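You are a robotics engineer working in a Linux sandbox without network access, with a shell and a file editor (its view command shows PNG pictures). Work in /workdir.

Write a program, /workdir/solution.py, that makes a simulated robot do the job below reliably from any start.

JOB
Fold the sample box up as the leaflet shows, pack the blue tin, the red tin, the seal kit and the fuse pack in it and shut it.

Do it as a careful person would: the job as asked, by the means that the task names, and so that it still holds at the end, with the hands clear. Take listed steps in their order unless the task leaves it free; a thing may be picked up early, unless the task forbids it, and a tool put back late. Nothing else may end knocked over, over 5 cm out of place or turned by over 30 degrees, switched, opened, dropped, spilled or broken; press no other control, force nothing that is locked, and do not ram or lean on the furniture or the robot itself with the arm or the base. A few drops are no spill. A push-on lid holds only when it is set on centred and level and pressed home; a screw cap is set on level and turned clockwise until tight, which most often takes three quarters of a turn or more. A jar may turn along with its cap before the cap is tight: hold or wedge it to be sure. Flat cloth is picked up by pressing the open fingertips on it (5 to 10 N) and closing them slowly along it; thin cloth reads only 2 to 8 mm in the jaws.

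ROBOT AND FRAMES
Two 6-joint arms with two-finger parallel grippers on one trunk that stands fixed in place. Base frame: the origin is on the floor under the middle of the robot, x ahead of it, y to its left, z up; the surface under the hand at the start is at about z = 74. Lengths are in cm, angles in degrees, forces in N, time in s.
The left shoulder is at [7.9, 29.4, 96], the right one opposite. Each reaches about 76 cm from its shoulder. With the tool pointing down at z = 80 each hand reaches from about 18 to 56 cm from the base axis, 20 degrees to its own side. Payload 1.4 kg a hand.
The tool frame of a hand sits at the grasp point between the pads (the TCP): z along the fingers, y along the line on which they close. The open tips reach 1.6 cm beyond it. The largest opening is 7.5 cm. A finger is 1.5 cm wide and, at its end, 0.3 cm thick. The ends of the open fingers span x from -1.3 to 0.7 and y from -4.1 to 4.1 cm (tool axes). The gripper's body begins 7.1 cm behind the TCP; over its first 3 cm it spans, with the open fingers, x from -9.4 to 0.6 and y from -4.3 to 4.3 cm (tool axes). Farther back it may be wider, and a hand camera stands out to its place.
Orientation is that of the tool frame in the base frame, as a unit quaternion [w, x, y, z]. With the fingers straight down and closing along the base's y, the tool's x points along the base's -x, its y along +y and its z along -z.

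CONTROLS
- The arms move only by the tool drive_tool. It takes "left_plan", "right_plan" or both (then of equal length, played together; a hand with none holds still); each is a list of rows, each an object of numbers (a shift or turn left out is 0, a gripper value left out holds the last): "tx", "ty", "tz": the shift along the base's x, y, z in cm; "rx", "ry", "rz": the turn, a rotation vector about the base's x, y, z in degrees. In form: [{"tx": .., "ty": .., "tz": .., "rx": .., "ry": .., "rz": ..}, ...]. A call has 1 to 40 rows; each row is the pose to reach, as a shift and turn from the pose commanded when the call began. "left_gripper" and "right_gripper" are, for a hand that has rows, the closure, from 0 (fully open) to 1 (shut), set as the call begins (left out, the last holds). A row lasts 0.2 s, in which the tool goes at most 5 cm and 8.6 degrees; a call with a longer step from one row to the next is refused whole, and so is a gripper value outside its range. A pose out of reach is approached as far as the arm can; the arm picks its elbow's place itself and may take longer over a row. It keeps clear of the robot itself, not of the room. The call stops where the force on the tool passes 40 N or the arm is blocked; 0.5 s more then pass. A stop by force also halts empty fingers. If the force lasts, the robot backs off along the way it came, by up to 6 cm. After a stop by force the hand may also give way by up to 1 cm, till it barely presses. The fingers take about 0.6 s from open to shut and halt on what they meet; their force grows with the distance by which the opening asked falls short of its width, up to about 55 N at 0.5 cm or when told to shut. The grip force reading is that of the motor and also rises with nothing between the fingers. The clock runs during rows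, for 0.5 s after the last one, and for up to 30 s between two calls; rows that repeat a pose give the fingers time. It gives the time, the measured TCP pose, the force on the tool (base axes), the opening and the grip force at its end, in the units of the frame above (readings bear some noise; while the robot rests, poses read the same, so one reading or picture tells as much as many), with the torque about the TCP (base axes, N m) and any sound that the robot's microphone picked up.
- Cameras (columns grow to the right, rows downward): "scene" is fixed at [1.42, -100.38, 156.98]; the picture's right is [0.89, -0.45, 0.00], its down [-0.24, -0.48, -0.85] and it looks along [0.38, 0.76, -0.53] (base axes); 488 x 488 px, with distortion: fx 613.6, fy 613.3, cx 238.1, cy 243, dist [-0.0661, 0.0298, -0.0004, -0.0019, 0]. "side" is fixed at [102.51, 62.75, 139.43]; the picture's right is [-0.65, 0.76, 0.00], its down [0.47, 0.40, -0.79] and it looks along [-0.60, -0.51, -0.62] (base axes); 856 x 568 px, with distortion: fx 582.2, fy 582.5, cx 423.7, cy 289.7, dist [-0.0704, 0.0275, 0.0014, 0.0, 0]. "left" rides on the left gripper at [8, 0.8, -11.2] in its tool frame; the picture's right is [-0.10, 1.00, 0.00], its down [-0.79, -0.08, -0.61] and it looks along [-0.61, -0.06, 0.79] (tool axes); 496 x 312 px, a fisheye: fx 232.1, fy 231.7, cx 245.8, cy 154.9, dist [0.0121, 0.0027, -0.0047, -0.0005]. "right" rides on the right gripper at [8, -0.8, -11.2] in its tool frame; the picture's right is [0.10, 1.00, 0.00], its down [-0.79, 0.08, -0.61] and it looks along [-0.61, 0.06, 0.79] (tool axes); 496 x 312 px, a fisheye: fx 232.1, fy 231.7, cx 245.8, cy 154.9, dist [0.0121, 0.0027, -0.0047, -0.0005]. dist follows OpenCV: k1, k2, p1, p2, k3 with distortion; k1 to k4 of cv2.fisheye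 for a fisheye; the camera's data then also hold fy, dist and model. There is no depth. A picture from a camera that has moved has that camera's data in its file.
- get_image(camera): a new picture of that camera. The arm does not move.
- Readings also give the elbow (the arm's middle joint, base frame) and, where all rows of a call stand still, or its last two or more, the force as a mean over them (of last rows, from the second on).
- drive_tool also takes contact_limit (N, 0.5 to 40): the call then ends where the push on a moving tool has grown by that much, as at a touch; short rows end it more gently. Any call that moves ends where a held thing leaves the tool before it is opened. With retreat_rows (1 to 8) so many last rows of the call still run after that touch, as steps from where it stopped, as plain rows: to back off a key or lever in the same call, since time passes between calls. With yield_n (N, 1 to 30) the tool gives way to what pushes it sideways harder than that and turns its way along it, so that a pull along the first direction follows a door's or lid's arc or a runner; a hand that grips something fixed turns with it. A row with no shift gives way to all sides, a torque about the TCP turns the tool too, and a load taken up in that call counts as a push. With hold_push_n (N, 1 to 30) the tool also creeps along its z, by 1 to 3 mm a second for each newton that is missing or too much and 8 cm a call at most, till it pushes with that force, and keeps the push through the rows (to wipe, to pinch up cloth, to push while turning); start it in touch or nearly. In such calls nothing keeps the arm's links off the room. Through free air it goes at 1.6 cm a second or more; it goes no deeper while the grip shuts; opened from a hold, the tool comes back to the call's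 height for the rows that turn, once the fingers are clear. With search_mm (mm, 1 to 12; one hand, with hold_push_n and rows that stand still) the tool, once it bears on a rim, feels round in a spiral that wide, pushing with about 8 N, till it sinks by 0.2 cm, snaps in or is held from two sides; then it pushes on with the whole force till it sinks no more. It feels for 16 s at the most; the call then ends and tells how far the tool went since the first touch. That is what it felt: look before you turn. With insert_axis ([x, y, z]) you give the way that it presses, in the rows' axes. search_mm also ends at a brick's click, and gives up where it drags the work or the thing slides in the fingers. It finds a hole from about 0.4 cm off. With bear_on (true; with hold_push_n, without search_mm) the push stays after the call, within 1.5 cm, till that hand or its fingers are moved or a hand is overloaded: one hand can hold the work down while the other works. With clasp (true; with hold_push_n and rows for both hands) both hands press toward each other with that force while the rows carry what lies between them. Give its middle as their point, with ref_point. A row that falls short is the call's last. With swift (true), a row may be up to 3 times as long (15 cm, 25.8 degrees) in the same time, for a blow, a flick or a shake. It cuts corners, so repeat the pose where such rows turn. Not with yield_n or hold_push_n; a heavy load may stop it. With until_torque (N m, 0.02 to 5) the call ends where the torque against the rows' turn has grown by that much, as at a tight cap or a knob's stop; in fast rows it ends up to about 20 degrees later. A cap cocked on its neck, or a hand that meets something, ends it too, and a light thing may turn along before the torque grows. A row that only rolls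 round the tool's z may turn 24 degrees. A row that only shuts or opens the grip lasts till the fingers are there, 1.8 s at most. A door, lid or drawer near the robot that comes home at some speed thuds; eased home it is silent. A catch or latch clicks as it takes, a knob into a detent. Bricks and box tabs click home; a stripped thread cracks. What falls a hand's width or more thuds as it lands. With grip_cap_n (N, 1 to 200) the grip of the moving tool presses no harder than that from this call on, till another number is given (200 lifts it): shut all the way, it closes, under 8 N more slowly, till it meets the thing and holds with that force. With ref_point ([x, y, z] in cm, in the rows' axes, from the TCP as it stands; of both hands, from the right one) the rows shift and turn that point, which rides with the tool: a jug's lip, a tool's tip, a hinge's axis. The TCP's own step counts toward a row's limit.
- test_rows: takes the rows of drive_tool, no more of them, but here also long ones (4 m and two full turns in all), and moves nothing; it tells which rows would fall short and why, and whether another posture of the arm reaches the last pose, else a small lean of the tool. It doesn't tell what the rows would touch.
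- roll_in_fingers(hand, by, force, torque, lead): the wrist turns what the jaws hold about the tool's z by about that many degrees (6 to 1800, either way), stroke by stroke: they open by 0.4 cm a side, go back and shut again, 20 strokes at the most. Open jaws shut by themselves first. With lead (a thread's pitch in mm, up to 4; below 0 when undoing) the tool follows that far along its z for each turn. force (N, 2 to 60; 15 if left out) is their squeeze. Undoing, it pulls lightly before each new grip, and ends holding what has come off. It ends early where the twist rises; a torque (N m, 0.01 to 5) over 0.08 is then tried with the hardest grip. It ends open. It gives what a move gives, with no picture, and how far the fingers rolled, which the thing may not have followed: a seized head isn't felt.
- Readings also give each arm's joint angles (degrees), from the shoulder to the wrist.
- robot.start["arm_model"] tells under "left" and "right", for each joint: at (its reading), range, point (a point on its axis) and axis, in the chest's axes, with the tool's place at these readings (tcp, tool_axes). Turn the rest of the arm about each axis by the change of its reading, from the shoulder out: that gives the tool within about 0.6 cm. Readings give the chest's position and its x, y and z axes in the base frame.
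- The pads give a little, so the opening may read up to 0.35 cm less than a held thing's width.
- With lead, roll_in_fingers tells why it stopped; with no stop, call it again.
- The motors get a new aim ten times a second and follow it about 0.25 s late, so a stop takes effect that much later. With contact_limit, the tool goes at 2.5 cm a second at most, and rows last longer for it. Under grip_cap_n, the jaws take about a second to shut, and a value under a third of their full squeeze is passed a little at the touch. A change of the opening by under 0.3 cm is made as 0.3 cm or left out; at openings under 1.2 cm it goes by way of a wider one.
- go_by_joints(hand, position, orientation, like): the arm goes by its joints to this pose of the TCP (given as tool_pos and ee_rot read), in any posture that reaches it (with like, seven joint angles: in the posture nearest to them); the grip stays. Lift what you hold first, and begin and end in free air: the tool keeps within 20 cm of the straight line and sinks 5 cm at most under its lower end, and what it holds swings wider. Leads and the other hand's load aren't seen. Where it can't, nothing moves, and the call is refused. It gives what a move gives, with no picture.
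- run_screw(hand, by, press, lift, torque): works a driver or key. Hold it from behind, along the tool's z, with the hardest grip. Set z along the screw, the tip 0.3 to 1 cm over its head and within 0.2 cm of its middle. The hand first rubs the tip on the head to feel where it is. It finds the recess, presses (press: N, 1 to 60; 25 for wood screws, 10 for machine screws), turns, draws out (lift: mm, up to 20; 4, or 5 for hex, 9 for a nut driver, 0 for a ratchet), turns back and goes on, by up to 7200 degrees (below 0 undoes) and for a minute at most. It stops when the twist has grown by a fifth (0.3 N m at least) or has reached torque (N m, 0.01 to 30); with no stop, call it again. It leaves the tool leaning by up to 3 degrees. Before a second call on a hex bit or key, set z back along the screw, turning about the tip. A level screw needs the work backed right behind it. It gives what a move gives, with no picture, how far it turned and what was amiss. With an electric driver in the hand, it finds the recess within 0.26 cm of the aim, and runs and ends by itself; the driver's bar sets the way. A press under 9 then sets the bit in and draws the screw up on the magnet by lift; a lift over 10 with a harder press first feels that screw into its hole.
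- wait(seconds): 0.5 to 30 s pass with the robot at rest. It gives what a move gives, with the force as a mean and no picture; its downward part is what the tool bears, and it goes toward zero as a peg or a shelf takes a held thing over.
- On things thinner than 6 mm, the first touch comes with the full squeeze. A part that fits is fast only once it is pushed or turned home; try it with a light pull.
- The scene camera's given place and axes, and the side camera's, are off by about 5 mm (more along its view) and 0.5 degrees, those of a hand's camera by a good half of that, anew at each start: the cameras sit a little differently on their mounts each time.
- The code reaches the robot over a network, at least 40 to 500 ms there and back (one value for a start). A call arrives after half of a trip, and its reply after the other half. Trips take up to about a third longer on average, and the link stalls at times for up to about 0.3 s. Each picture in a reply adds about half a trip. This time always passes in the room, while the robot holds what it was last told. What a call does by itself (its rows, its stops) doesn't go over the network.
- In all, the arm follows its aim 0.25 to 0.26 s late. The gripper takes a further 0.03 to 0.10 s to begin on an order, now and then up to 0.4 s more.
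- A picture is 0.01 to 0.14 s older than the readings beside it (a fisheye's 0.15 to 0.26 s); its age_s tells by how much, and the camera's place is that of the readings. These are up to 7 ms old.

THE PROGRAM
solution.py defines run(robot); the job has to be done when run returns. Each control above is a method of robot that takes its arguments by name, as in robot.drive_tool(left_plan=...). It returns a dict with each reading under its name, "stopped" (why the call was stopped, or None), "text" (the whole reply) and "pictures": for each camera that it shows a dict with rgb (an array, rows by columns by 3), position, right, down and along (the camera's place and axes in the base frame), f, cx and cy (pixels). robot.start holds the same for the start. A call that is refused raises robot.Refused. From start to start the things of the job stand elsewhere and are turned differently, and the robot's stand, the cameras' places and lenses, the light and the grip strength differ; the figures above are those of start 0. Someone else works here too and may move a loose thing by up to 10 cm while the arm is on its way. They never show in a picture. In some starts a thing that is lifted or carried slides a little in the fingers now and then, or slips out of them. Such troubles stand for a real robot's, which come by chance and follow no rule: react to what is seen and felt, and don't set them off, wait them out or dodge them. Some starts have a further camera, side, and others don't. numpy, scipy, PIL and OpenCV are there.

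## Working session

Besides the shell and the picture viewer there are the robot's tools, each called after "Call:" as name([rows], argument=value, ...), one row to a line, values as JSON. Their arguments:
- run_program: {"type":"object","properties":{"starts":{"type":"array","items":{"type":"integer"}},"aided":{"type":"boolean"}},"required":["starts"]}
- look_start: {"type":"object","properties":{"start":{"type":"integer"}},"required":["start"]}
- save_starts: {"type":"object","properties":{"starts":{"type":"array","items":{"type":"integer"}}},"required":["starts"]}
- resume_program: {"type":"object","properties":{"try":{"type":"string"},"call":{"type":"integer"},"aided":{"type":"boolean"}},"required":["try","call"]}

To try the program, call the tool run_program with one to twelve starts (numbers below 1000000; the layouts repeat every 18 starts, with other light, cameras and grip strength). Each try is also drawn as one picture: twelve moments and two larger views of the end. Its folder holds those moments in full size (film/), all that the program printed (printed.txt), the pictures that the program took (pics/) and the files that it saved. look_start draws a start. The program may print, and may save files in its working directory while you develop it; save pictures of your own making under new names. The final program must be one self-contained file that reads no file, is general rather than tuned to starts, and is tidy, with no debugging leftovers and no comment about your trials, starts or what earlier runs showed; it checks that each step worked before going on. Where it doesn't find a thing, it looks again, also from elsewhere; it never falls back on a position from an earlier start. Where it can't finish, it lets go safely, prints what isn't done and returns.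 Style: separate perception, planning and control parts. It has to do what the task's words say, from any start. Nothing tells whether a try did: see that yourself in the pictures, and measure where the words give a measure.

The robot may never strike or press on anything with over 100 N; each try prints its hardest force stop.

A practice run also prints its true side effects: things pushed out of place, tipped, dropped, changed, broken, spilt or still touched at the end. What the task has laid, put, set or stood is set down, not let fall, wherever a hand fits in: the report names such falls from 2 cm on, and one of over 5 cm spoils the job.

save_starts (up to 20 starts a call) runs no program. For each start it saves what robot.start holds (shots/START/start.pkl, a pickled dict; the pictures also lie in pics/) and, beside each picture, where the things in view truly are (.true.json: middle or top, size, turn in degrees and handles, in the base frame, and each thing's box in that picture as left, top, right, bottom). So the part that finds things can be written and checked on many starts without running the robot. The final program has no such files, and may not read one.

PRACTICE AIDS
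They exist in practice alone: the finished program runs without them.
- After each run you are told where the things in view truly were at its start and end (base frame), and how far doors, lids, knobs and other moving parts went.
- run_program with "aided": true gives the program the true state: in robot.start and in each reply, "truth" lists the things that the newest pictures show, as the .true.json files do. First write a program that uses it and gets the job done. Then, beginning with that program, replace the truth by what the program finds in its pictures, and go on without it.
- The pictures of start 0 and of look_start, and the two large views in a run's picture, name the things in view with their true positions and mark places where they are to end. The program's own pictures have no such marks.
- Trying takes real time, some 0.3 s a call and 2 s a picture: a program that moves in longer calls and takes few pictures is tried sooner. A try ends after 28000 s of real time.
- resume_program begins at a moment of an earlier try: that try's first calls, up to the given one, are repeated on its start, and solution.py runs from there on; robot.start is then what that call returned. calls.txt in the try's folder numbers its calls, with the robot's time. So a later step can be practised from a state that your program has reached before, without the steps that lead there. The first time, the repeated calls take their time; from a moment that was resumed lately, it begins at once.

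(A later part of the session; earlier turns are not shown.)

```bash
cd /workdir; ls; wc -l src/*.py dev/*.py; cat solution.py; cat dev/harness.py; cat dev/l.sh; cat dev/ed.py
```

```text
dev
pics
runs
shots
solution.py
src
start0
view
   233 src/1_model.py
   363 src/2_perception.py
   386 src/3_planning.py
   193 src/4_control.py
   689 src/5_steps.py
    13 dev/cal1.py
    30 dev/cal2.py
    30 dev/cal3.py
    42 dev/cam.py
   130 dev/ctl.py
    28 dev/dry.py
    10 dev/ed.py
    26 dev/geo.py
    15 dev/grip.py
   108 dev/harness.py
    14 dev/kfit.py
    46 dev/kin.py
    96 dev/lid.py
    65 dev/model.py
    14 dev/mont.py
    13 dev/ov.py
   157 dev/rig.py
    19 dev/scan1.py
   195 dev/steps.py
    17 dev/t.py
    19 dev/t1.py
    16 dev/t2.py
    24 dev/tips.py
    14 dev/top.py
    16 dev/v.py
  3021 total
import sys; sys.path.insert(0,'/workdir/dev')
from harness import go
def run(robot):
    go(robot,'071_start6',4)
import sys,glob,pickle,time,traceback,os,types
import numpy as np
job=types.ModuleType('job'); sys.modules['job']=job
SRC=''.join(open(p).read() for p in sorted(glob.glob('/workdir/src/*.py')))
open('job_src.py','w').write(SRC)
exec(compile(SRC,'job_src.py','exec'),job.__dict__)
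from job import *
np.set_printoptions(precision=1,suppress=True,linewidth=200)
LOG=open('log.txt','a')
def log(*a): print(*a,file=LOG,flush=True)
NAMES={'front':'front wall','top':'wall top','inner':'inner wall','back':'back wall','lid':'lid','flap':'lid flap'}
class Spy:
    def __init__(s,r,n=0): s.r=r; s.start=r.start; s.n=n; s.truth={}; s.t=0; s.take(r.start); s.n=n; s.pics=0
    def take(s,r):
        s.n+=1; s.t=r.get('t',s.t)
        for t in r.get('truth',[]): s.truth[t['name']]=dict(t,n=s.n)
        return r
    def __getattr__(s,k):
        if k=='Refused': return s.r.Refused
        def f(**a):
            r=s.take(getattr(s.r,k)(**a)); s.pics+=k=='get_image'
            if k in('drive_tool','wait'):
                extra=[l for l in r['text'].split('\n') if not l.startswith(('t:','left_','right_','chest','left joints','right joints','stops so'))]
                if extra: log('  TEXT',s.n,r['t'],[l.replace('hand out of reach, approached as far as the arm can','SHORT')[:170] for l in extra])
            if k=='test_rows' and('short' in r['text'] or VERB>2): log('  TEST',r['text'][:200].replace('\n',' '))
            return r
        return f
    def crease(s,c,mirror=1):
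        if c not in NAMES:
            side,rest=c.split(' ',1); n=('right ' if (side=='far')==(mirror>0) else 'left ')+rest.replace('wing','lid wing')
        else: n=NAMES[c]
        t=s.truth.get('sample box '+n); return None if t is None else t['now']
VERB=1; SPY=None; PLACE=None
def tbox(place):
    b=SPY.truth['sample box']; box=Box.flat(*b['centre'][:2],b['yaw'])
    for c in CREASES: box[c]=SPY.crease(c,box.mirror) or 0.
    if b['tilt']>1:
        box['tilt']=b['tilt']; d=np.array(b['centre'])-box.world(Z*.15); box['x']+=d[0]; box['y']+=d[1]
    return box
def short(c): return ''.join(w[0] for w in c.split()) if ' ' in c else c
def state(place,only=None):
    if not SPY.truth: return ''
    b=tbox(place); return f"({b['x']:.1f},{b['y']:.1f},{b['yaw']:.0f}"+(f",t{b['tilt']}" if b['tilt'] else '')+') '+' '.join(f'{short(c)} {b[c]:.0f}' for c in only or CREASES if abs(b.get(c,0))>.5)
def st(tag,arm=None,only=None):
    x=''
    if arm and SPY.truth:
        b=tbox(PLACE); F=-np.array(PLACE.rig.reply[arm.hand+'_ft_force'])@b.frame()[0]
        P=arm.pose(); x=f'tip {b.local(P.tip)} dz {P.axes[2,1]*arm.gap:.2f} rot {turn_of(P.axes@arm.way.axes.T)@b.frame()[0]} err {norm(arm.pose().position-arm.way.position):.1f} F {np.round(F)} gap {arm.gap:.2f}'
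    log('  ',tag,x,state(PLACE,only))
job.st=st; job.log=log
_look=Workplace.look
def look(self,*arms,**k):
    before=self.box; n0=SPY.n; t0=time.time(); views=[]; ov=self.view
    self.view=lambda *a,**kk:(views.append(ov(*a,**kk)),views[-1])[1]
    try: fit=_look(self,*arms,**k)
    finally: del self.view
    b=self.box; cr=k.get('creases',())
    if SPY.truth:
        t=tbox(self); e=(t.world(NONE)-b.world(NONE))@t.frame()[0]
        if cr or norm(e-getattr(self,'e0',0))>.35 or fit.support<.6 or VERB>1: log(f" look {SPY.n} v{len(views)} s{fit.support:.2f} e({e[0]:.1f},{e[1]:.1f},{wrap(t['yaw']-b['yaw']):.0f}) at({t['x']:.1f},{t['y']:.1f},{t['yaw']:.0f})",*[f'{short(c)} {b[c]:.0f}/{t[c]:.0f}' for c in cr])
        self.e0=e
    else:
        t=None
        if cr or fit.support<.6: log(f" look {SPY.n} v{len(views)} s{fit.support:.2f} at({b['x']:.1f},{b['y']:.1f},{b['yaw']:.0f})",*[f'{short(c)} {b[c]:.0f}' for c in cr])
    os.makedirs('looks',exist_ok=True)
    pickle.dump(dict(before=dict(before),after=dict(b),truth=t and dict(t),k=k,n=(n0,SPY.n),cams=[(v.position,v.axes,v.slack,v.raw) for v in views]),open(f'looks/{SPY.n}.pkl','wb'))
    return fit
Workplace.look=look
_vi=View.__init__
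def vi(s,p,slack): _vi(s,p,slack); s.raw={k:(cv2.imencode('.jpg',v[...,::-1],[1,95])[1] if k=='rgb' else v) for k,v in p.items()}
View.__init__=vi
Rig.__getstate__=lambda s:{k:v for k,v in s.__dict__.items() if k!='robot'}
def wrapf(name,after):
    f=getattr(job,name)
    def g(*a,**k):
        r=f(*a,**k); after(r,*a,**k); return r
    setattr(job,name,g)
wrapf('fit_arms',lambda r,*a:log(' calib',r[0][:,0],r[0][:,1].round(2).tolist(),'misfit %.2f'%r[2],[len(s) for s in a[1]]))
def thing_err(n,t):
    x=SPY.truth.get(n)
    return f'{n} {t.foot[:2]}'+(f" e{np.array(x['centre'][:2])-t.foot[:2]} {0 if t.kind.round else wrap(2*(x['yaw']-t['yaw']))/2:.0f}" if x else '')
wrapf('look_closely',lambda r,p,arm,n:log(' close',r,n in p.things and thing_err(n,p.things[n])))
wrapf('pick',lambda r,p,n,*a,**k:log(' pick',n,r and (r.arm.hand,round(r.heading),r.slant,r.arm.gap)))
wrapf('set_down',lambda r,p,a,foot,h:log(' set',*[thing_err(n,t) for n,t in p.things.items() if norm(t.foot-foot)<.1]))
def go(robot,src=None,first=0,last=99,verb=1,retry=False):
    """src: try folder holding the checkpoint made after step first-1"""
    global SPY,VERB,PLACE; VERB=verb
    if src:
        place,n,truth=pickle.load(open(f'/workdir/runs/{src}/ck{first}.pkl','rb')); SPY=Spy(robot,n); SPY.truth={**truth,**SPY.truth}; place.rig.robot=SPY
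        pickle.dump((place,n,truth),open(f'ck{first}.pkl','wb'))
    else: SPY=Spy(robot); place=Workplace(SPY)
    PLACE=place
    job.print=lambda *a:(log('PRINT',SPY.n,*a,state(place)),print(*a))
    for i,step in enumerate(job.STEPS):
        name,fn,args=step[:3]
        if not first<=i<=last: continue
        t0=time.time(); c0=time.process_time()
        try:
            if not retry: fn(place,*args)
            elif not job.attempt(place,step,retry): raise Trouble('gave up')
        except Exception as e:
            log('FAIL',i,name,'n',SPY.n,repr(e),state(place)); log(''.join(traceback.format_tb(e.__traceback__)[-3:])[-700:] if not isinstance(e,Trouble) else [f'{f.name}:{f.lineno}' for f in traceback.extract_tb(e.__traceback__)[1:]])
            for c in list(place.fixed)+['left','right']: SPY.get_image(camera=c)
            print('FAIL',name); return place
        pickle.dump((place,SPY.n,SPY.truth),open(f'ck{i+1}.pkl','wb'))
        log(f'== ck{i+1} n{SPY.n} t{SPY.t:.0f} ({time.time()-t0:.0f}s cpu{time.process_time()-c0:.0f}) {name}',state(place))
        if name=='find the things': log('  ',[thing_err(n,t) for n,t in place.things.items()],'edge',place.edge)
    return place
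for d in $(ls -d /workdir/runs/* | tail -${2:-1}); do echo "## $(basename $d)"; grep -v "${3:-zzzz}" $d/log.txt | cut -c1-${1:-220}; done
def sub(p,*pairs):
    p='/workdir/src/'+{1:'1_model',2:'2_perception',3:'3_planning',4:'4_control',5:'5_steps'}[p]+'.py'
    s=open(p).read()
    for a,b in zip(pairs[::2],pairs[1::2]):
        if isinstance(a,tuple):
            i=s.index(a[0]); j=s.index(a[1],i) if a[1] else len(s); s=s[:i]+b+s[j:]
        else:
            assert a in s,a
            s=s.replace(a,b)
    open(p,'w').write(s)
```

```bash
cd /workdir; cat src/1_model.py
```

```text
"""Fold the sample box as its leaflet shows, pack the four things in it and shut it.

Parts: geometry and models, perception, planning, control, and the steps of the job.
Lengths are in cm, angles in degrees, forces in N and torques in N m.
"""
import copy
from collections import namedtuple

import cv2
import numpy as np
from scipy.optimize import least_squares
from scipy.spatial import cKDTree
from scipy.spatial.transform import Rotation


class Trouble(Exception):
    """A step cannot be finished."""


# =============================================================================
# Geometry
# =============================================================================

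TABLE = 74.0
X, Y, Z = np.eye(3)
NONE = np.zeros(3)


def vec(*parts):
    return np.array(parts, float)


def norm(a):
    return np.linalg.norm(a, axis=-1)


def unit(a):
    return np.asarray(a, float) / (norm(a)[..., None] + 1e-12)


def sin(degrees):
    return np.sin(np.radians(degrees))


def cos(degrees):
    return np.cos(np.radians(degrees))


def atan(y, x):
    return np.degrees(np.arctan2(y, x))


def wrap(degrees):
    return (degrees + 180) % 360 - 180


def turn(vector):
    """Rotation matrix of a rotation vector."""
    return cv2.Rodrigues(np.radians(np.asarray(vector, float)))[0]


def turn_of(matrix):
    """Rotation vector of a rotation matrix."""
    return np.degrees(Rotation.from_matrix(matrix).as_rotvec())


def lean(degrees, toward):
    """The direction that points down, leaning toward a level direction."""
    return unit(toward) * sin(degrees) - Z * cos(degrees)


def along_outline(outline, step):
    """Points along a closed outline, at most step apart, with the outline's direction at each."""
    points, directions = [], []
    for a, b in zip(outline, np.roll(outline, -1, 0)):
        count = int(np.ceil(norm(b - a) / step))
        points += [a + (b - a) * i / count for i in range(count)]
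        directions += [unit(b - a)] * count
    return np.array(points), np.array(directions)


# =============================================================================
# Models of the box and of the things that go in it
# =============================================================================
# Box axes: the origin lies on the table under the middle of the base, U points away from
# the robot and V toward the lid. The blank is symmetric, so one whose lid lies to the right
# is the mirror image of one whose lid lies to the left.

U, V = X, Y
CARD = 0.3
HALF_WIDTH, HALF_DEPTH, WALL = 9.65, 9.15, 4.92
EAR_CREASE, WING_CREASE, LID = 8.82, 9.2, 17.29
FRONT_RIDGE = -8.85
SIDES = {'far': 1, 'near': -1}
ENDS = {'front': -1, 'back': 1}

Panel = namedtuple('Panel', 'parent crease outward outline')


def _panels():
    def panel(parent, crease, outward, outline):
        return Panel(parent, vec(*crease, CARD / 2), outward, np.array([(u, v, CARD / 2) for u, v in outline]))

    def middle(parent, outward, v, half):
        return panel(parent, (0, v), outward, half + [(-u, w) for u, w in half[::-1]])

    panels = {
        'base': middle(None, V, 0, [(9.65, -9.15), (9.65, 9.15)]),
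        'front': middle('base', -V, -9.15, [(9.65, -14.07), (9.65, -9.15)]),
        'top': middle('front', -V, -14.07, [(9.4, -14.74), (9.4, -14.07)]),
        'inner': middle('top', -V, -14.74, [(3.6, -19.55), (3.65, -19.85), (6.9, -19.85), (6.95, -19.55),
                                            (9.05, -19.55), (9.35, -14.74)]),
        'back': middle('base', V, 9.15, [(9.65, 9.15), (9.65, 14.07)]),
        'lid': middle('back', V, 14.07, [(9.2, 14.07), (9.2, 31.36)]),
        'flap': middle('lid', V, 31.36, [(8.65, 31.36), (7.55, 35.35)])}
    for side, sign in SIDES.items():
        for name, parent, (u0, v0), outward, outline in (
                ('side', 'base', (9.65, 0), U * sign, [(9.65, -8.82), (14.58, -8.82), (14.58, 8.82), (9.65, 8.82)]),
                ('front ear', side + ' side', (0, -8.82), -V,
                 [(9.95, -14.9), (13.3, -14.9), (14.4, -12.9), (14.4, -8.82), (9.95, -8.82)]),
                ('back ear', side + ' side', (0, 8.82), V,
                 [(9.95, 8.82), (14.4, 8.82), (14.4, 12.5), (13.4, 14.45), (9.95, 14.45)]),
                ('wing', 'lid', (9.2, 0), U * sign,
                 [(9.2, 14.6), (10.4, 15.25), (11.8, 16.7), (13.3, 19.05), (13.3, 29.0), (9.2, 30.6)])):
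            panels[f'{side} {name}'] = panel(parent, (u0 * sign, v0), outward, [(u * sign, v) for u, v in outline])
    return panels


PANELS = _panels()
CREASES = list(PANELS)[1:]


def _surface(outline):
    grid = np.mgrid[-14:15:2, -19:36:2].reshape(2, -1).T
    inside = [(u, v, CARD / 2) for u, v in grid.tolist() if cv2.pointPolygonTest(np.float32(outline[:, :2]), (u, v), False) > 0]
    return np.vstack([along_outline(outline, 1.5)[0], np.reshape(inside, (-1, 3))])


class Box(dict):
    """Place of the box (x, y, yaw), its tilt about the foot of the front wall and the angle of each crease."""

    RIMS = [along_outline(panel.outline, 2.5)[0] for panel in PANELS.values()]
    SURFACES = [_surface(panel.outline) for panel in PANELS.values()]

    @classmethod
    def flat(cls, x, y, yaw):
        return cls(dict.fromkeys(CREASES, 0.0), x=x, y=y, yaw=wrap(yaw), tilt=0.0)

    def but(self, changes=(), **more):
        box = Box(self)
        box.update(changes, **more)
        return box

    @property
    def mirror(self):
        return 1 if abs(wrap(self['yaw'])) < 90 else -1

    def placed(self, x, y, yaw):
        """This box at a place that is given for a lid lying to the left."""
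        yaw = yaw if self.mirror > 0 else 180 - yaw
        return self.but(x=x, y=y * self.mirror, yaw=self['yaw'] + wrap(yaw - self['yaw']))

    def frame(self):
        """Axes and origin of the box in the base frame."""
        level = turn(Z * self['yaw']) * [self.mirror, 1, 1]
        axes = level @ turn(U * self['tilt'])
        return axes, vec(self['x'], self['y'], TABLE) + (level - axes) @ (-V * (HALF_DEPTH + CARD / 2))

    def world(self, point):
        axes, origin = self.frame()
        return origin + np.asarray(point) @ axes.T

    def local(self, point):
        axes, origin = self.frame()
        return (point - origin) @ axes

    def panel_frames(self):
        """For each panel, the turn and the shift that take it from the flat blank to where it is."""
        frames = {'base': self.frame()}
        for name in CREASES:
            panel = PANELS[name]
            axes, origin = frames[panel.parent]
            out, c, s = panel.outward, cos(self[name]), sin(self[name])
            fold = np.eye(3) + (c - 1) * (np.outer(out, out) + np.outer(Z, Z)) + s * (np.outer(Z, out) - np.outer(out, Z))
            frames[name] = axes @ fold, origin + axes @ (panel.crease - fold @ panel.crease)
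        return list(frames.values())

    def outlines(self):
        return [rim @ axes.T + origin for rim, (axes, origin) in zip(self.RIMS, self.panel_frames())]

    def surface(self):
        return np.vstack([points @ axes.T + origin for points, (axes, origin) in zip(self.SURFACES, self.panel_frames())])

    def distance(self, other):
        """How far the base or the lid would have to move to lie as in the other box."""
        return max(norm(self.world(V * v) - other.world(V * v)) for v in (-12, 22))


Kind = namedtuple('Kind', 'length width round')
THING_HEIGHT = 1.8
THINGS = {'blue tin': Kind(5.5, 5.5, True), 'red tin': Kind(5.5, 5.5, True),
          'seal kit': Kind(7.0, 4.6, False), 'fuse pack': Kind(6.2, 4.0, False)}


class Thing(dict):
    """Place of a tin or a pack: name, x, y, yaw of its length, and z of its foot."""

    def but(self, changes=(), **more):
        thing = Thing(self)
        thing.update(changes, **more)
        return thing

    @property
    def kind(self):
        return THINGS[self['name']]

    @property
    def foot(self):
        return vec(self['x'], self['y'], self['z'])

    @property
    def radius(self):
        return (self.kind.length if self.kind.round else np.hypot(self.kind.length, self.kind.width)) / 2

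    def corners(self):
        if self.kind.round:
            ring = [(cos(a), sin(a), 0) for a in range(0, 360, 20)]
        else:
            ring = [(1, 1, 0), (1, -1, 0), (-1, -1, 0), (-1, 1, 0)]
        ring = np.array(ring) * vec(self.kind.length / 2, self.kind.width / 2, 0) @ turn(Z * self['yaw']).T
        return np.vstack([ring, ring + Z * THING_HEIGHT]) + self.foot
```

```bash
cd /workdir; cat src/3_planning.py
```

```text
# =============================================================================
# Planning
# =============================================================================

TIP = vec(0.6, 0, 1.6)
OPEN = 7.5
DOWN = np.diag([-1.0, 1, -1])
BEAM_FRONT, BEAM_TOP = 16.0, 100.0

# Balls (x, y, z, radius in tool axes) that make up a finger, from its pad, and the rest of a hand.
FINGER_BALLS = np.array([(0.2, 0.2, 1.2, 0.4), (-1, 0.2, 0.6, 0.4), (0, 0.4, -1, 0.7), (-3, 0.3, -1, 0.6),
                         (-5, 0.4, -2.7, 0.7), (-7, 0.4, -4.2, 0.7), (-9, 0.4, -5.6, 0.8), (0, 0.5, -3.5, 1),
                         (-3, 0.3, -4.5, 1.4)])
HAND_BALLS = np.array([(x, y, -8.3, 2.2) for x in (-1.5, -7.3) for y in (-5, 0, 5)] +
                      [(-4.4, 0, -12, 4.5), (-4.4, 0, -17, 4.5), (7.3, 0, -11.5, 2.5), (3, 0, -11, 2)])


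class Way(namedtuple('Way', 'position axes force torque', defaults=(NONE, NONE))):
    """A pose of a hand, with the force and the torque that it is to exert there."""

    @property
    def tip(self):
        return self.position + self.axes @ TIP

    def shifted(self, by):
        return self._replace(position=self.position + by)

    def backed(self, by):
        """This pose drawn back along the fingers, exerting nothing."""
        return Way(self.position - self.axes[:, 2] * by, self.axes)

    def toward(self, other, share):
        axes = turn(turn_of(other.axes @ self.axes.T) * share) @ self.axes
        tip, force, torque = (a + (b - a) * share for a, b in
                              ((self.tip, other.tip), (self.force, other.force), (self.torque, other.torque)))
        return Way(tip - axes @ TIP, axes, force, torque)


def tool_axes(along, camera):
    along = unit(along)
    across = unit(camera - along * (camera @ along))
    return np.stack([across, np.cross(along, across), along], 1)


def aim(box, tip, along, camera, finger=NONE, push=NONE, twist=NONE):
    """A way given in box axes. finger leads from between the fingertips to the one that is meant."""
    frame = box.frame()[0]
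    axes, tip, force = tool_axes(frame @ along, frame @ camera), box.world(tip), frame @ push
    position = tip - axes @ TIP - frame @ finger
    return Way(position, axes, force, np.cross((tip - position) / 100, force) + box.mirror * frame @ twist)


def astride(box, v, z, slant=0, finger=0, push=(0, 0), u=-1.5):
    """A hand that closes along V, its fingers leaning toward the lid by slant.

    (u, v, z) is the place of the fingertip that lies by finger toward the lid from the middle.
    """
    rock = turn(U * slant)
    return aim(box, vec(u, v, z), rock @ -Z, -U, rock @ V * finger, vec(0, *push))


def crease_moment(angle, length):
    return 0.0006 * length * (8 + 0.38 * angle)


# --- the arms ----------------------------------------------------------------

Posture = namedtuple('Posture', 'position axes joints spindles')


class Chain:
    """Kinematics of an arm with soft joints, which stand a little off their readings."""

    STIFFNESS = np.radians([80, 80, 80, 10, 10, 10])
    GIVE = vec(0, 0.08, 0, 0.85, 0.4, 0)
    WEIGHTS = 9.81 * vec(0, 1.47, 0.98, 0.47, 0.4, 0.7)

    def __init__(self, start, hand):
        model = start['arm_model'][hand]
        chest, origin = np.array(start['chest axes'], float).T, vec(*start['chest position'])
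        used = norm(np.array(model['axis'], float)) > 0.5
        self.rest, self.limits = np.array(model['at'])[used], np.array(model['range'])[used]
        self.joints = np.array(model['point'])[used] @ chest.T + origin
        self.spindles = unit(np.array(model['axis'])[used] @ chest.T)
        self.position, self.axes = chest @ model['tcp'] + origin, turn(turn_of(chest @ np.array(model['tool_axes']).T))
        self.offsets = np.zeros(6)
        joints = self.joints
        self.heading = atan(*(joints[1] - joints[0])[1::-1])
        ahead = vec(cos(self.heading), sin(self.heading), 0)
        wrist = joints[5] + self.spindles[5] * ((joints[4] - joints[5]) @ self.spindles[5])
        links = np.diff([joints[1], joints[2], joints[3], wrist], axis=0)
        self.wrist, self.lengths = self.axes.T @ (wrist - self.position), norm(links)
        self.slopes = (atan(links @ ahead, links[:, 2]) + [180, 0, 0]) % 360 - [180, 0, 0]
        self.shoulder = (joints[1] - joints[0]) @ ahead

    def posture(self, angles):
        axes, shift, joints, spindles = np.eye(3), NONE, [], []
        for joint, spindle, change in zip(self.joints, self.spindles, angles - self.rest):
            joints.append(axes @ joint + shift)
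            spindles.append(axes @ spindle)
            axes = axes @ turn(spindle * change)
            shift = joints[-1] - axes @ joint
        return Posture(axes @ self.position + shift, axes @ self.axes, np.array(joints), np.array(spindles))

    def way(self, angles):
        return Way(*self.posture(angles)[:2])

    def solve(self, way):
        """Joint angles for a pose, and by how much the arm is too short for it."""
        def between(a, b, about):
            return atan(np.linalg.det([a, b, about]), a @ b)

        wrist = way.position + way.axes @ self.wrist - self.joints[0]
        heading = atan(wrist[1], wrist[0])
        ahead = vec(cos(heading), sin(heading), 0)
        upper, fore, short = self.lengths
        last = atan(way.axes[:, 2] @ ahead, way.axes[2, 2]) % 360
        out = wrist @ ahead - self.shoulder - short * sin(last)
        up = wrist[2] + self.joints[0, 2] - self.joints[1, 2] - short * cos(last)
        span = np.hypot(out, up)
        bend = np.degrees(np.arccos(np.clip((span ** 2 - upper ** 2 - fore ** 2) / (2 * upper * fore), -1, 1)))
        first = atan(out, up) - atan(fore * sin(bend), upper + fore * cos(bend))
        pitches = np.diff(vec(first, first + bend, last) - self.slopes, prepend=0)
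        swing, spindles = wrap(heading - self.heading) * self.spindles[0, 2], self.spindles
        left = (turn(spindles[0] * swing) @ turn(spindles[1] * pitches.sum())).T @ way.axes @ self.axes.T
        angles = self.rest + vec(swing, *pitches, between(spindles[5], left @ spindles[5], spindles[4]),
                                 between(left.T @ spindles[4], spindles[4], spindles[5]))
        angles[5] = wrap(angles[5])
        return angles, max(0, span - upper - fore)

    def torques(self, angles, way):
        """The torques that the arm's weight puts on the joints, and those that the way's push takes."""
        position, axes, joints, spindles = self.posture(angles)
        middles = np.vstack([joints[0], (joints[1:4] + joints[2:5]) / 2, joints[5], position + axes @ (-4.4, 0, -9.5)])
        arms = np.triu(np.ones((6, 6)))[..., None] * (middles - joints[:, None]) * self.WEIGHTS[:, None] / 100
        weight = (np.cross(arms.sum(1), -Z) * spindles).sum(1)
        return weight, ((np.cross((position - joints) / 100, way.force) + way.torque) * spindles).sum(1)

    def actual(self, read, exerting=Way(NONE, DOWN)):
        """Where the hand truly is when it reads as this pose."""
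        angles = self.solve(read)[0]
        weight, push = self.torques(angles, exerting)
        return self.way(angles + self.offsets + self.GIVE * (weight - push))

    def drive(self, way):
        """The motor angles at a way, those to command for its push, and the arm's shortfall."""
        angles, shortfall = self.solve(way)
        weight, push = self.torques(angles, way)
        motors = angles - self.offsets - self.GIVE * (weight - push)
        return motors, motors + push / self.STIFFNESS, shortfall

    def leeway(self, angles):
        return min((angles - self.limits[:, 0]).min(), (self.limits[:, 1] - angles).min(), angles[2] - 12)

    def margin(self, way):
        """How many degrees the arm has to spare for a way; below zero it can't be reached."""
        motors, command, shortfall = self.drive(way)
        rest, lead = self.way(motors), self.way(command)
        strain = min(12.4 - norm(lead.position - rest.position), 22 - norm(turn_of(lead.axes @ rest.axes.T)))
        return min(self.leeway(motors), self.leeway(command), 3 * beam_clearance(hand_balls(lead, OPEN)),
                   10 * strain) - 100 * shortfall

    def balls(self, angles, gap, load=0):
        posture = self.posture(angles)
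        elbow, wrist, knuckle = posture.joints[2:5]
        links = np.vstack([np.linspace(elbow, wrist, 5), knuckle])
        return np.vstack([hand_balls(posture, gap, load), np.c_[links, np.full(6, 5.0)]])


def hand_balls(way, gap, load=0):
    """The balls of a hand in the base frame; load is the radius of a thing that it holds."""
    finger = FINGER_BALLS + (0, gap / 2, 0, 0)
    held = [(-0.5 + (load - 1) * cos(a), (load - 1) * sin(a), 1, 1.1) for a in range(0, 360, 45) if load]
    balls = np.vstack([finger, finger * (1, -1, 1, 1), HAND_BALLS, np.reshape(held, (-1, 4))])
    return np.c_[balls[:, :3] @ way.axes.T + way.position, balls[:, 3]]


def beam_clearance(balls):
    """How far the balls stay from the beam that carries the arms."""
    return np.maximum(balls[:, 0] - balls[:, 3] - BEAM_FRONT, balls[:, 2] - balls[:, 3] - BEAM_TOP).min()


class Room:
    """What an arm has to keep clear of: points, the balls of the other arm, the table and the beam."""

    def __init__(self, points, other):
        self.tree, self.other = cKDTree(points), other

    def around(self, balls):
        apart = norm(balls[:, None, :3] - self.other[:, :3]) - balls[:, 3:] - self.other[:, 3]
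        return min((self.tree.query(balls[:, :3])[0] - balls[:, 3]).min(), apart.min() - 2, beam_clearance(balls) + 1)

    def clearance(self, balls):
        return min(self.around(balls), (balls[:, 2] - balls[:, 3]).min() - TABLE)


def routes(chain, start, goal, room, gap, load=0):
    """Lists of ways that lead from start to goal with room to spare, the shortest first."""
    def clearance(angles):
        return min(room.clearance(chain.balls(angles, gap, load)), chain.leeway(angles) / 2)

    def clear(angles):
        position = chain.way(angles).position
        needed = min(2.5, *(spare + 0.25 * norm(position - end.position) for spare, end in zip(spares, (start, goal))))
        return clearance(angles) > needed - 0.4

    def leg(a, b):
        return np.linspace(stops[a], stops[b], int(abs((stops[a] - stops[b]) * pace).max() / 3) + 2)[1:]

    def passable(a, b):
        if (a, b) not in known:
            known[a, b] = all(clear(angles) for angles in leg(a, b)[::-1])
        return known[a, b]

    def ways(path):
        return [chain.way(angles) for a, b in zip(path, path[1:]) for angles in leg(a, b)][:-1] + [goal]

    pace, known = vec(1.3, 1.3, 1, 0.7, 0.7, 0.5), {}
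    stops = [chain.solve(start)[0], chain.solve(goal)[0]]
    spares = [clearance(angles) for angles in stops]
    if passable(0, 1):
        yield ways([0, 1])
    chance = np.random.default_rng(0)
    vias = [way for end in (start, goal) for by in (4, 9) for way in (end.backed(by), end.shifted(Z * by))]
    for share in np.clip(chance.uniform(-0.4, 1.4, 160), 0, 1):
        way = chain.way(stops[0] + (stops[1] - stops[0]) * share)
        vias.append(Way(way.position + chance.normal(Z * 4, (7, 9, 5)), turn(chance.normal(0, 10, 3)) @ way.axes))
    stops += [angles for angles, shortfall in map(chain.solve, vias) if not shortfall and clear(angles)][:70]
    length = norm((np.array(stops)[:, None] - stops) * pace) + 8
    between = range(2, len(stops))
    paths = [(0, a, 1) for a in between] + [(0, a, b, 1) for a in between for b in between if a != b]
    for path in sorted(paths, key=lambda path: sum(length[a, b] for a, b in zip(path, path[1:]))):
        if passable(0, path[1]) and passable(path[-2], 1) and passable(*path[1:3]):
            yield ways(path)


Sighting = namedtuple('Sighting', 'read camera fit mount')


def camera_move(read, actual, mount, camera):
    """Shift and turn from a hand camera's given pose to its true one."""
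    position = actual.position + actual.axes @ (read.axes.T @ (camera - read.position) + mount[:3])
    return np.r_[position - camera, turn_of(actual.axes @ turn(mount[3:]) @ read.axes.T)]


def fit_arms(chains, sightings, blank):
    """Joint offsets and camera mounts that explain both hands' views of the blank, and where it truly lies."""
    def misses(state):
        spin, middle, out = turn(Z * state[2]), blank.world(NONE), [state[:3] / 0.5]
        for chain, seen, own in zip(chains, sightings, state[3:].reshape(2, 12)):
            chain.offsets = own[:6]
            out += [own[:6] / (0.6, 1, 1, 2, 2, 1.5), (own[6:9] - np.median([s.mount for s in seen], 0)) / 0.07, own[9:] / 0.3]
            for s in seen:
                model, move = camera_move(s.read, chain.actual(s.read), own[6:], s.camera), s.fit.moves
                place = middle + spin @ (s.camera + move[:3] - middle) + vec(*state[:2], 0)
                miss = np.r_[s.camera + model[:3] - place, turn_of(turn(model[3:]) @ (spin @ turn(move[3:])).T)]
                doubt = 0.5 * np.linalg.inv(s.fit.information) + np.diag(np.repeat((0.07, 0.12), 3) ** 2)
                out.append(np.linalg.solve(np.linalg.cholesky(doubt), miss))
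        return np.concatenate(out)

    chains = [copy.copy(chain) for chain in chains]
    state = least_squares(misses, np.zeros(27), loss='soft_l1', f_scale=2, max_nfev=25).x
    blank = blank.but({name: blank[name] + change for name, change in zip(('x', 'y', 'yaw'), state)})
    return state[3:].reshape(2, 2, 6), blank, np.sqrt(np.mean(misses(state) ** 2))


# --- the box -----------------------------------------------------------------

# Places (x, y, yaw) of the box at which the hands can do each part of the folding.
FOR_NEAR_SIDE, FOR_FRONT, FOR_LID = (39.5, -4, 0), (35.5, -4, -5), (38, -7, 5)
FOR_WINGS, FOR_PACKING = (38, -5, 16), (38, -5, 3)

Edge = namedtuple('Edge', 'crease outward width camera pitch sideways deepest')
EDGES = {'far side': Edge((HALF_WIDTH, -5), U, 4.93, -V, -5, 3, 5.2),
         'near side': Edge((-HALF_WIDTH, -5), -U, 4.93, -V, 15, 3, 5.2),
         'inner': Edge((-2.6, -14.4), -V, 5.15, -U, 9, 4, 2.6)}


class Bite:
    """Raising a panel off the table: one finger pins the card behind the crease, the other draws the panel up."""

    PRESS = 24

    def __init__(self, box, edge, angle):
        self.box, self.edge = box, edge
        reach = edge.width * max(0, cos(angle))
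        self.depth = min(edge.deepest, 6.65 - reach)
        self.span = reach + self.depth
        self.gap = min(OPEN, self.span + 0.9)

    def way(self, rock=-2, gap=None, height=0, press=0, moment=0):
        edge, hinge = self.edge, np.cross(self.edge.outward, Z)
        rocked = turn(hinge * rock)
        return aim(self.box, vec(*edge.crease, CARD + height) - edge.outward * self.depth,
                   rocked @ lean(edge.pitch, -edge.camera), rocked @ edge.camera,
                   -rocked @ edge.outward * (self.gap if gap is None else gap) / 2,
                   -(Z + edge.outward * edge.sideways / self.PRESS) * press, hinge * moment)

    def rocked(self, rock, gap):
        return self.way(rock, gap, press=self.PRESS, moment=min(0.2, rock * 0.015))


def slope(angle):
    """The directions along a panel that rises toward the lid by an angle, and out of its inner face."""
    return vec(0, cos(angle), sin(angle)), vec(0, -sin(angle), cos(angle))


def on_lid(back, lid, along, off=0):
    """A point of the lid's outer face, for these slopes of the back wall and of the lid."""
    hinge = vec(0, HALF_DEPTH, CARD / 2) + slope(back)[0] * WALL
    return hinge + slope(lid)[0] * along - slope(lid)[1] * (CARD / 2 + off)


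def slide_path(box, goal):
    """Places on the way of a slide, which keeps to the robot's side of the straight line."""
    lead = 2 if goal['x'] < box['x'] else 1
    return [box.but({name: box[name] + (goal[name] - box[name]) * min(1, share * (lead if name == 'x' else 1))
                     for name in ('x', 'y', 'yaw')}) for share in np.linspace(0, 1, 5)]


def swept_cells(box):
    """The cells of the table that the box and the fingers pass over during the folding."""
    def patch(box, near, far):
        return box.world([(-4, near, 0), (6, near, 0), (6, far, 0), (-4, far, 0)])

    tray = box.but(dict.fromkeys([name for name in CREASES if 'side' in name or 'ear' in name] + ['front', 'top', 'inner'], 90))
    boxes = slide_path(box, box.placed(*FOR_NEAR_SIDE)) + [box.placed(*FOR_FRONT), tray.placed(*FOR_LID)]
    outlines = [outline for b in boxes + [tray.placed(*FOR_WINGS).but(back=30)] for outline in b.outlines()]
    outlines += [patch(box.placed(*FOR_FRONT), -25, -19), patch(box.placed(*FOR_LID), 35, 42)]
    return cells_under(outlines)


# --- the things --------------------------------------------------------------

Grip = namedtuple('Grip', 'name arm heading slant width')


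def holding_way(foot, heading, slant=0):
    """The hand that holds a thing, its camera toward heading and its fingers leaning the other way by slant."""
    camera = vec(cos(heading), sin(heading), 0)
    axes = tool_axes(lean(slant, -camera), camera)
    return Way(foot + camera * (1.1 - slant / 30) + Z * 0.35 - axes @ TIP, axes)


def grips(thing, arms):
    """The ways of taking a thing, the safest first."""
    kind = thing.kind
    sides = [(0, kind.width), (180, kind.width)]
    if not kind.round and kind.length < OPEN - 1:
        sides += [(90, kind.length), (270, kind.length)]
    options = [(slant + 2 * abs(askew) * (not kind.round) + 10 * (width > kind.width),
                Grip(thing['name'], arm, thing['yaw'] + side + askew, slant, width))
               for arm in arms for slant in (0, 14, 28, 40) for side, width in sides
               for askew in (range(0, 180, 15) if kind.round else (0, -13, 13, -25, 25))]
    return sorted(options, key=lambda option: option[0])


def usable(arm, way, room, gap):
    """How much room and reach an arm has to spare for setting down or taking up at a way."""
    reach = min(arm.chain.margin(way), arm.chain.margin(way.backed(6))) / 4
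    if reach < 0.5:
        return min(reach, 0)
    balls = [arm.chain.balls(arm.chain.solve(w)[0], gap) for w in (way, way.backed(3), way.backed(6))]
    return min(reach, *(room.around(b) + 0.5 for b in balls))


def slots(box, thing, others, arm):
    """Free places for a thing in the box, as (foot, heading), those on the arm's own side first."""
    places = []
    for row in (arm.side * box.mirror, -arm.side * box.mirror):
        v = 7.7 - thing.kind.length / 2 if row > 0 else thing.kind.length / 2 - 6.4
        toward = box.frame()[0] @ V * row
        places += [(box.world(vec(u, v, CARD)), atan(toward[1], toward[0])) for u in (4.3, -4.3)]
    return [place for place in places if all(norm(other.foot - place[0]) > 5 for other in others)]


def free_spots(thing, others, free, shoulder):
    """Places on free cells of the table that an arm reaches with ease, the nearest to the thing first."""
    cells, spare = GRID[::4, ::4], distance_to(~free)[::4, ::4]
    reach = norm(cells[..., :2] - shoulder[:2])
    good = (spare > thing.radius + 3) & (reach > 25) & (reach < 47) & (cells[..., 0] > 27)
    for other in others:
        good &= norm(cells - other.foot) > thing.radius + other.radius + 4.5
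    return sorted(cells[good], key=lambda cell: norm(cell - thing.foot))
```

```bash
cd /workdir; cat src/4_control.py
```

```text
# =============================================================================
# Control
# =============================================================================

Row = namedtuple('Row', 'command way')


class Arm:
    """One arm: it goes by ways, and makes their pushes by leading the soft joints."""

    def __init__(self, rig, hand):
        self.rig, self.hand, self.side = rig, hand, 1 if hand == 'left' else -1
        self.chain, self.mount = Chain(rig.reply, hand), np.zeros(6)
        self.command = self.way = self.read()
        self.holding = None

    @property
    def gap(self):
        return self.rig.reply[self.hand + '_finger_gap']

    def read(self):
        w, x, y, z = self.rig.reply[self.hand + '_ee_rot']
        return Way(vec(*self.rig.reply[self.hand + '_tool_pos']), Rotation.from_quat((x, y, z, w)).as_matrix())

    def pose(self):
        return self.chain.actual(self.read(), self.way)

    def balls(self):
        return self.chain.balls(self.chain.solve(self.pose())[0], self.gap)

    def resync(self):
        self.command, self.way = self.read(), self.chain.actual(self.read())

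    def reaches(self, *ways, margin=2):
        return all(self.chain.margin(way) > margin for way in ways)

    def rows(self, ways, step=4.0, spin=7.5):
        def command(way):
            _, angles, shortfall = self.chain.drive(way)
            return Way(*way[:2]) if shortfall else self.chain.way(angles)

        def count(a, b, step, spin):
            return max(1, int(np.ceil(max(norm(b.position - a.position) / step, norm(turn_of(b.axes @ a.axes.T)) / spin))))

        rows = [Row(self.command, self.way)]
        for goal in ways:
            first = rows[-1]
            for share in np.linspace(0, 1, count(first.command, command(goal), step, spin) + 1)[1:]:
                way, last = first.way.toward(goal, share), rows[-1].command
                target = command(way)
                parts = count(last, target, 4.7, 8.3)
                rows += [Row(last.toward(target, (part + 1) / parts), way) for part in range(parts)]
        return rows[1:]

    def plan(self, rows):
        steps = [np.r_[row.command.position - self.command.position, turn_of(row.command.axes @ self.command.axes.T)]
                 for row in rows]
        return {self.hand + '_plan': [dict(zip(('tx', 'ty', 'tz', 'rx', 'ry', 'rz'), step.tolist())) for step in steps]}

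    def move(self, *ways, gap=None, cap=None, step=4.0, spin=7.5):
        self.rig.play({self: self.rows(ways, step, spin)}, gap, cap)

    def grip(self, gap, rows=1, cap=None):
        self.rig.play({self: [Row(self.command, self.way)] * rows}, gap, cap)

    def allows(self, rows):
        """Whether the robot would go through these rows without falling short."""
        every = len(rows) // 40 + 1
        return 'short by' not in self.rig.robot.test_rows(**self.plan(rows[::-every][::-1]))['text']


class Rig:
    """The robot, with its latest readings and what it has heard."""

    def __init__(self, robot):
        self.robot, self.reply, self.clicks = robot, robot.start, 0
        self.arms = [Arm(self, hand) for hand in ('right', 'left')]

    def note(self, reply):
        self.reply = reply
        self.clicks += sum(line.count('click') for line in reply['text'].splitlines() if line.startswith('heard'))

    def wait(self, seconds):
        self.note(self.robot.wait(seconds=seconds))

    def picture(self, camera):
        return self.robot.get_image(camera=camera)['pictures'][camera]

    def play(self, plans, gap=None, cap=None):
        length = max(map(len, plans.values()))
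        plans = {arm: rows + rows[-1:] * (length - len(rows)) for arm, rows in plans.items()}
        for first in range(0, length, 40):
            call = {} if cap is None else {'grip_cap_n': cap}
            for arm, rows in plans.items():
                call.update(arm.plan(rows[first:first + 40]))
                if gap is not None:
                    call[arm.hand + '_gripper'] = float(np.clip(1 - gap / OPEN, 0, 1))
            self.note(self.robot.drive_tool(**call))
            fault = self.reply['stopped'] or ('out of reach' in self.reply['text'] and 'a pose was out of reach')
            for arm, rows in plans.items():
                if self.reply['stopped'] or f'{arm.hand} hand out of reach' in self.reply['text']:
                    arm.resync()
                else:
                    arm.command, arm.way = rows[first:first + 40][-1]
            if fault:
                raise Trouble(f'a move was cut short ({fault})')


class Workplace:
    """What is known of the box, the things and the table, with the looking and travelling that rest on it."""

    def __init__(self, robot):
        self.rig = Rig(robot)
        self.arms = self.rig.arms
        self.fixed = {name: np.zeros(6) for name in ('scene', 'side') if name in robot.start['pictures']}
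        self.box, self.things, self.packed = None, {}, []
        self.top, self.edge, self.furniture = None, None, np.full((1, 3), 999.0)

    @property
    def front(self):
        """The arm on the side of the front wall."""
        return self.arms[bool(self.box) and self.box.mirror < 0]

    @property
    def back(self):
        return self.other(self.front)

    def other(self, arm):
        return self.arms[arm is self.arms[0]]

    def expect(self, changes):
        self.box = self.box.but(changes)

    def view(self, camera, slack=(0.4, 0.4)):
        """A new view from an arm or from a fixed camera."""
        if camera in self.fixed:
            return View(self.rig.picture(camera), slack).moved(self.fixed[camera])
        view = View(self.rig.picture(camera.hand), slack)
        return view.moved(camera_move(camera.read(), camera.pose(), camera.mount, view.position))

    def look(self, *arms, creases=(), doubt=12):
        """Find the box anew, and the angles of some creases. The first arm's view decides where it is."""
        angles = dict.fromkeys(creases, doubt)
        cameras, views = [*arms, *self.fixed], []
        for camera in cameras:
            views.append(self.view(camera, (0.4, 0.4) if views else (0.1, 0.25)))
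            if creases and len(views) < min(3, len(cameras)):
                continue
            fit = fit_box(self.box, views, {'x': 1.5, 'y': 1.5, 'yaw': 3, **angles})
            if fit.support > 0.6 and max(fit.doubt['x'], fit.doubt['y']) < 0.4:
                break
        else:
            guesses = [self.box.but(x=self.box['x'] + x, y=self.box['y'] + y) for x in (-6, 0, 6) for y in (-6, 0, 6)]
            guess = max((search_box(guess, views, {'x': 8, 'y': 8, 'yaw': 15}) for guess in guesses),
                        key=lambda guess: overlap(guess, views))
            fit = max(fit, fit_box(guess, views, {'x': 1.5, 'y': 1.5, 'yaw': 3, **angles}), key=lambda fit: fit.support)
            if fit.support < 0.35:
                raise Trouble('the box is not seen as it should be')
        self.box = fit.box
        return fit

    def room(self, arm, without=None):
        held = arm.holding and arm.holding.name
        points = [self.furniture] + ([self.box.surface()] if self.box else [])
        points += [thing.corners() for name, thing in self.things.items() if name not in (without, held)]
        return Room(np.vstack(points), self.other(arm).balls())

    def travel(self, arm, goal, gap=None, cap=None):
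        """Take a hand through free air to a pose."""
        load = self.things[arm.holding.name].radius if arm.holding else 0
        found = routes(arm.chain, arm.pose(), goal, self.room(arm), max(arm.gap, gap or 0), load)
        for route, _ in zip(found, range(8)):
            rows = arm.rows(route + [goal])
            if len(rows) < 5 or arm.allows(rows):
                return self.rig.play({arm: rows}, gap, cap)
        raise Trouble(f'the {arm.hand} hand finds no free way')

    def approach(self, arm, way_for, gap=None, cap=None, helpers=(), **look):
        """Travel to a pose that goes with the box and look from there; follow the box if it has been moved."""
        for _ in range(4):
            before = self.box
            self.travel(arm, way_for(before), gap, cap)
            self.look(arm, *helpers, **look)
            if self.box.distance(before) < 2.5:
                return
        raise Trouble('the box does not keep its place')

    def park(self, arm):
        rest = Way(vec(31, 38 * arm.side, 95), DOWN)
        if norm(arm.way.position - rest.position) > 1 or arm.gap < 7:
            self.travel(arm, rest, OPEN)
```

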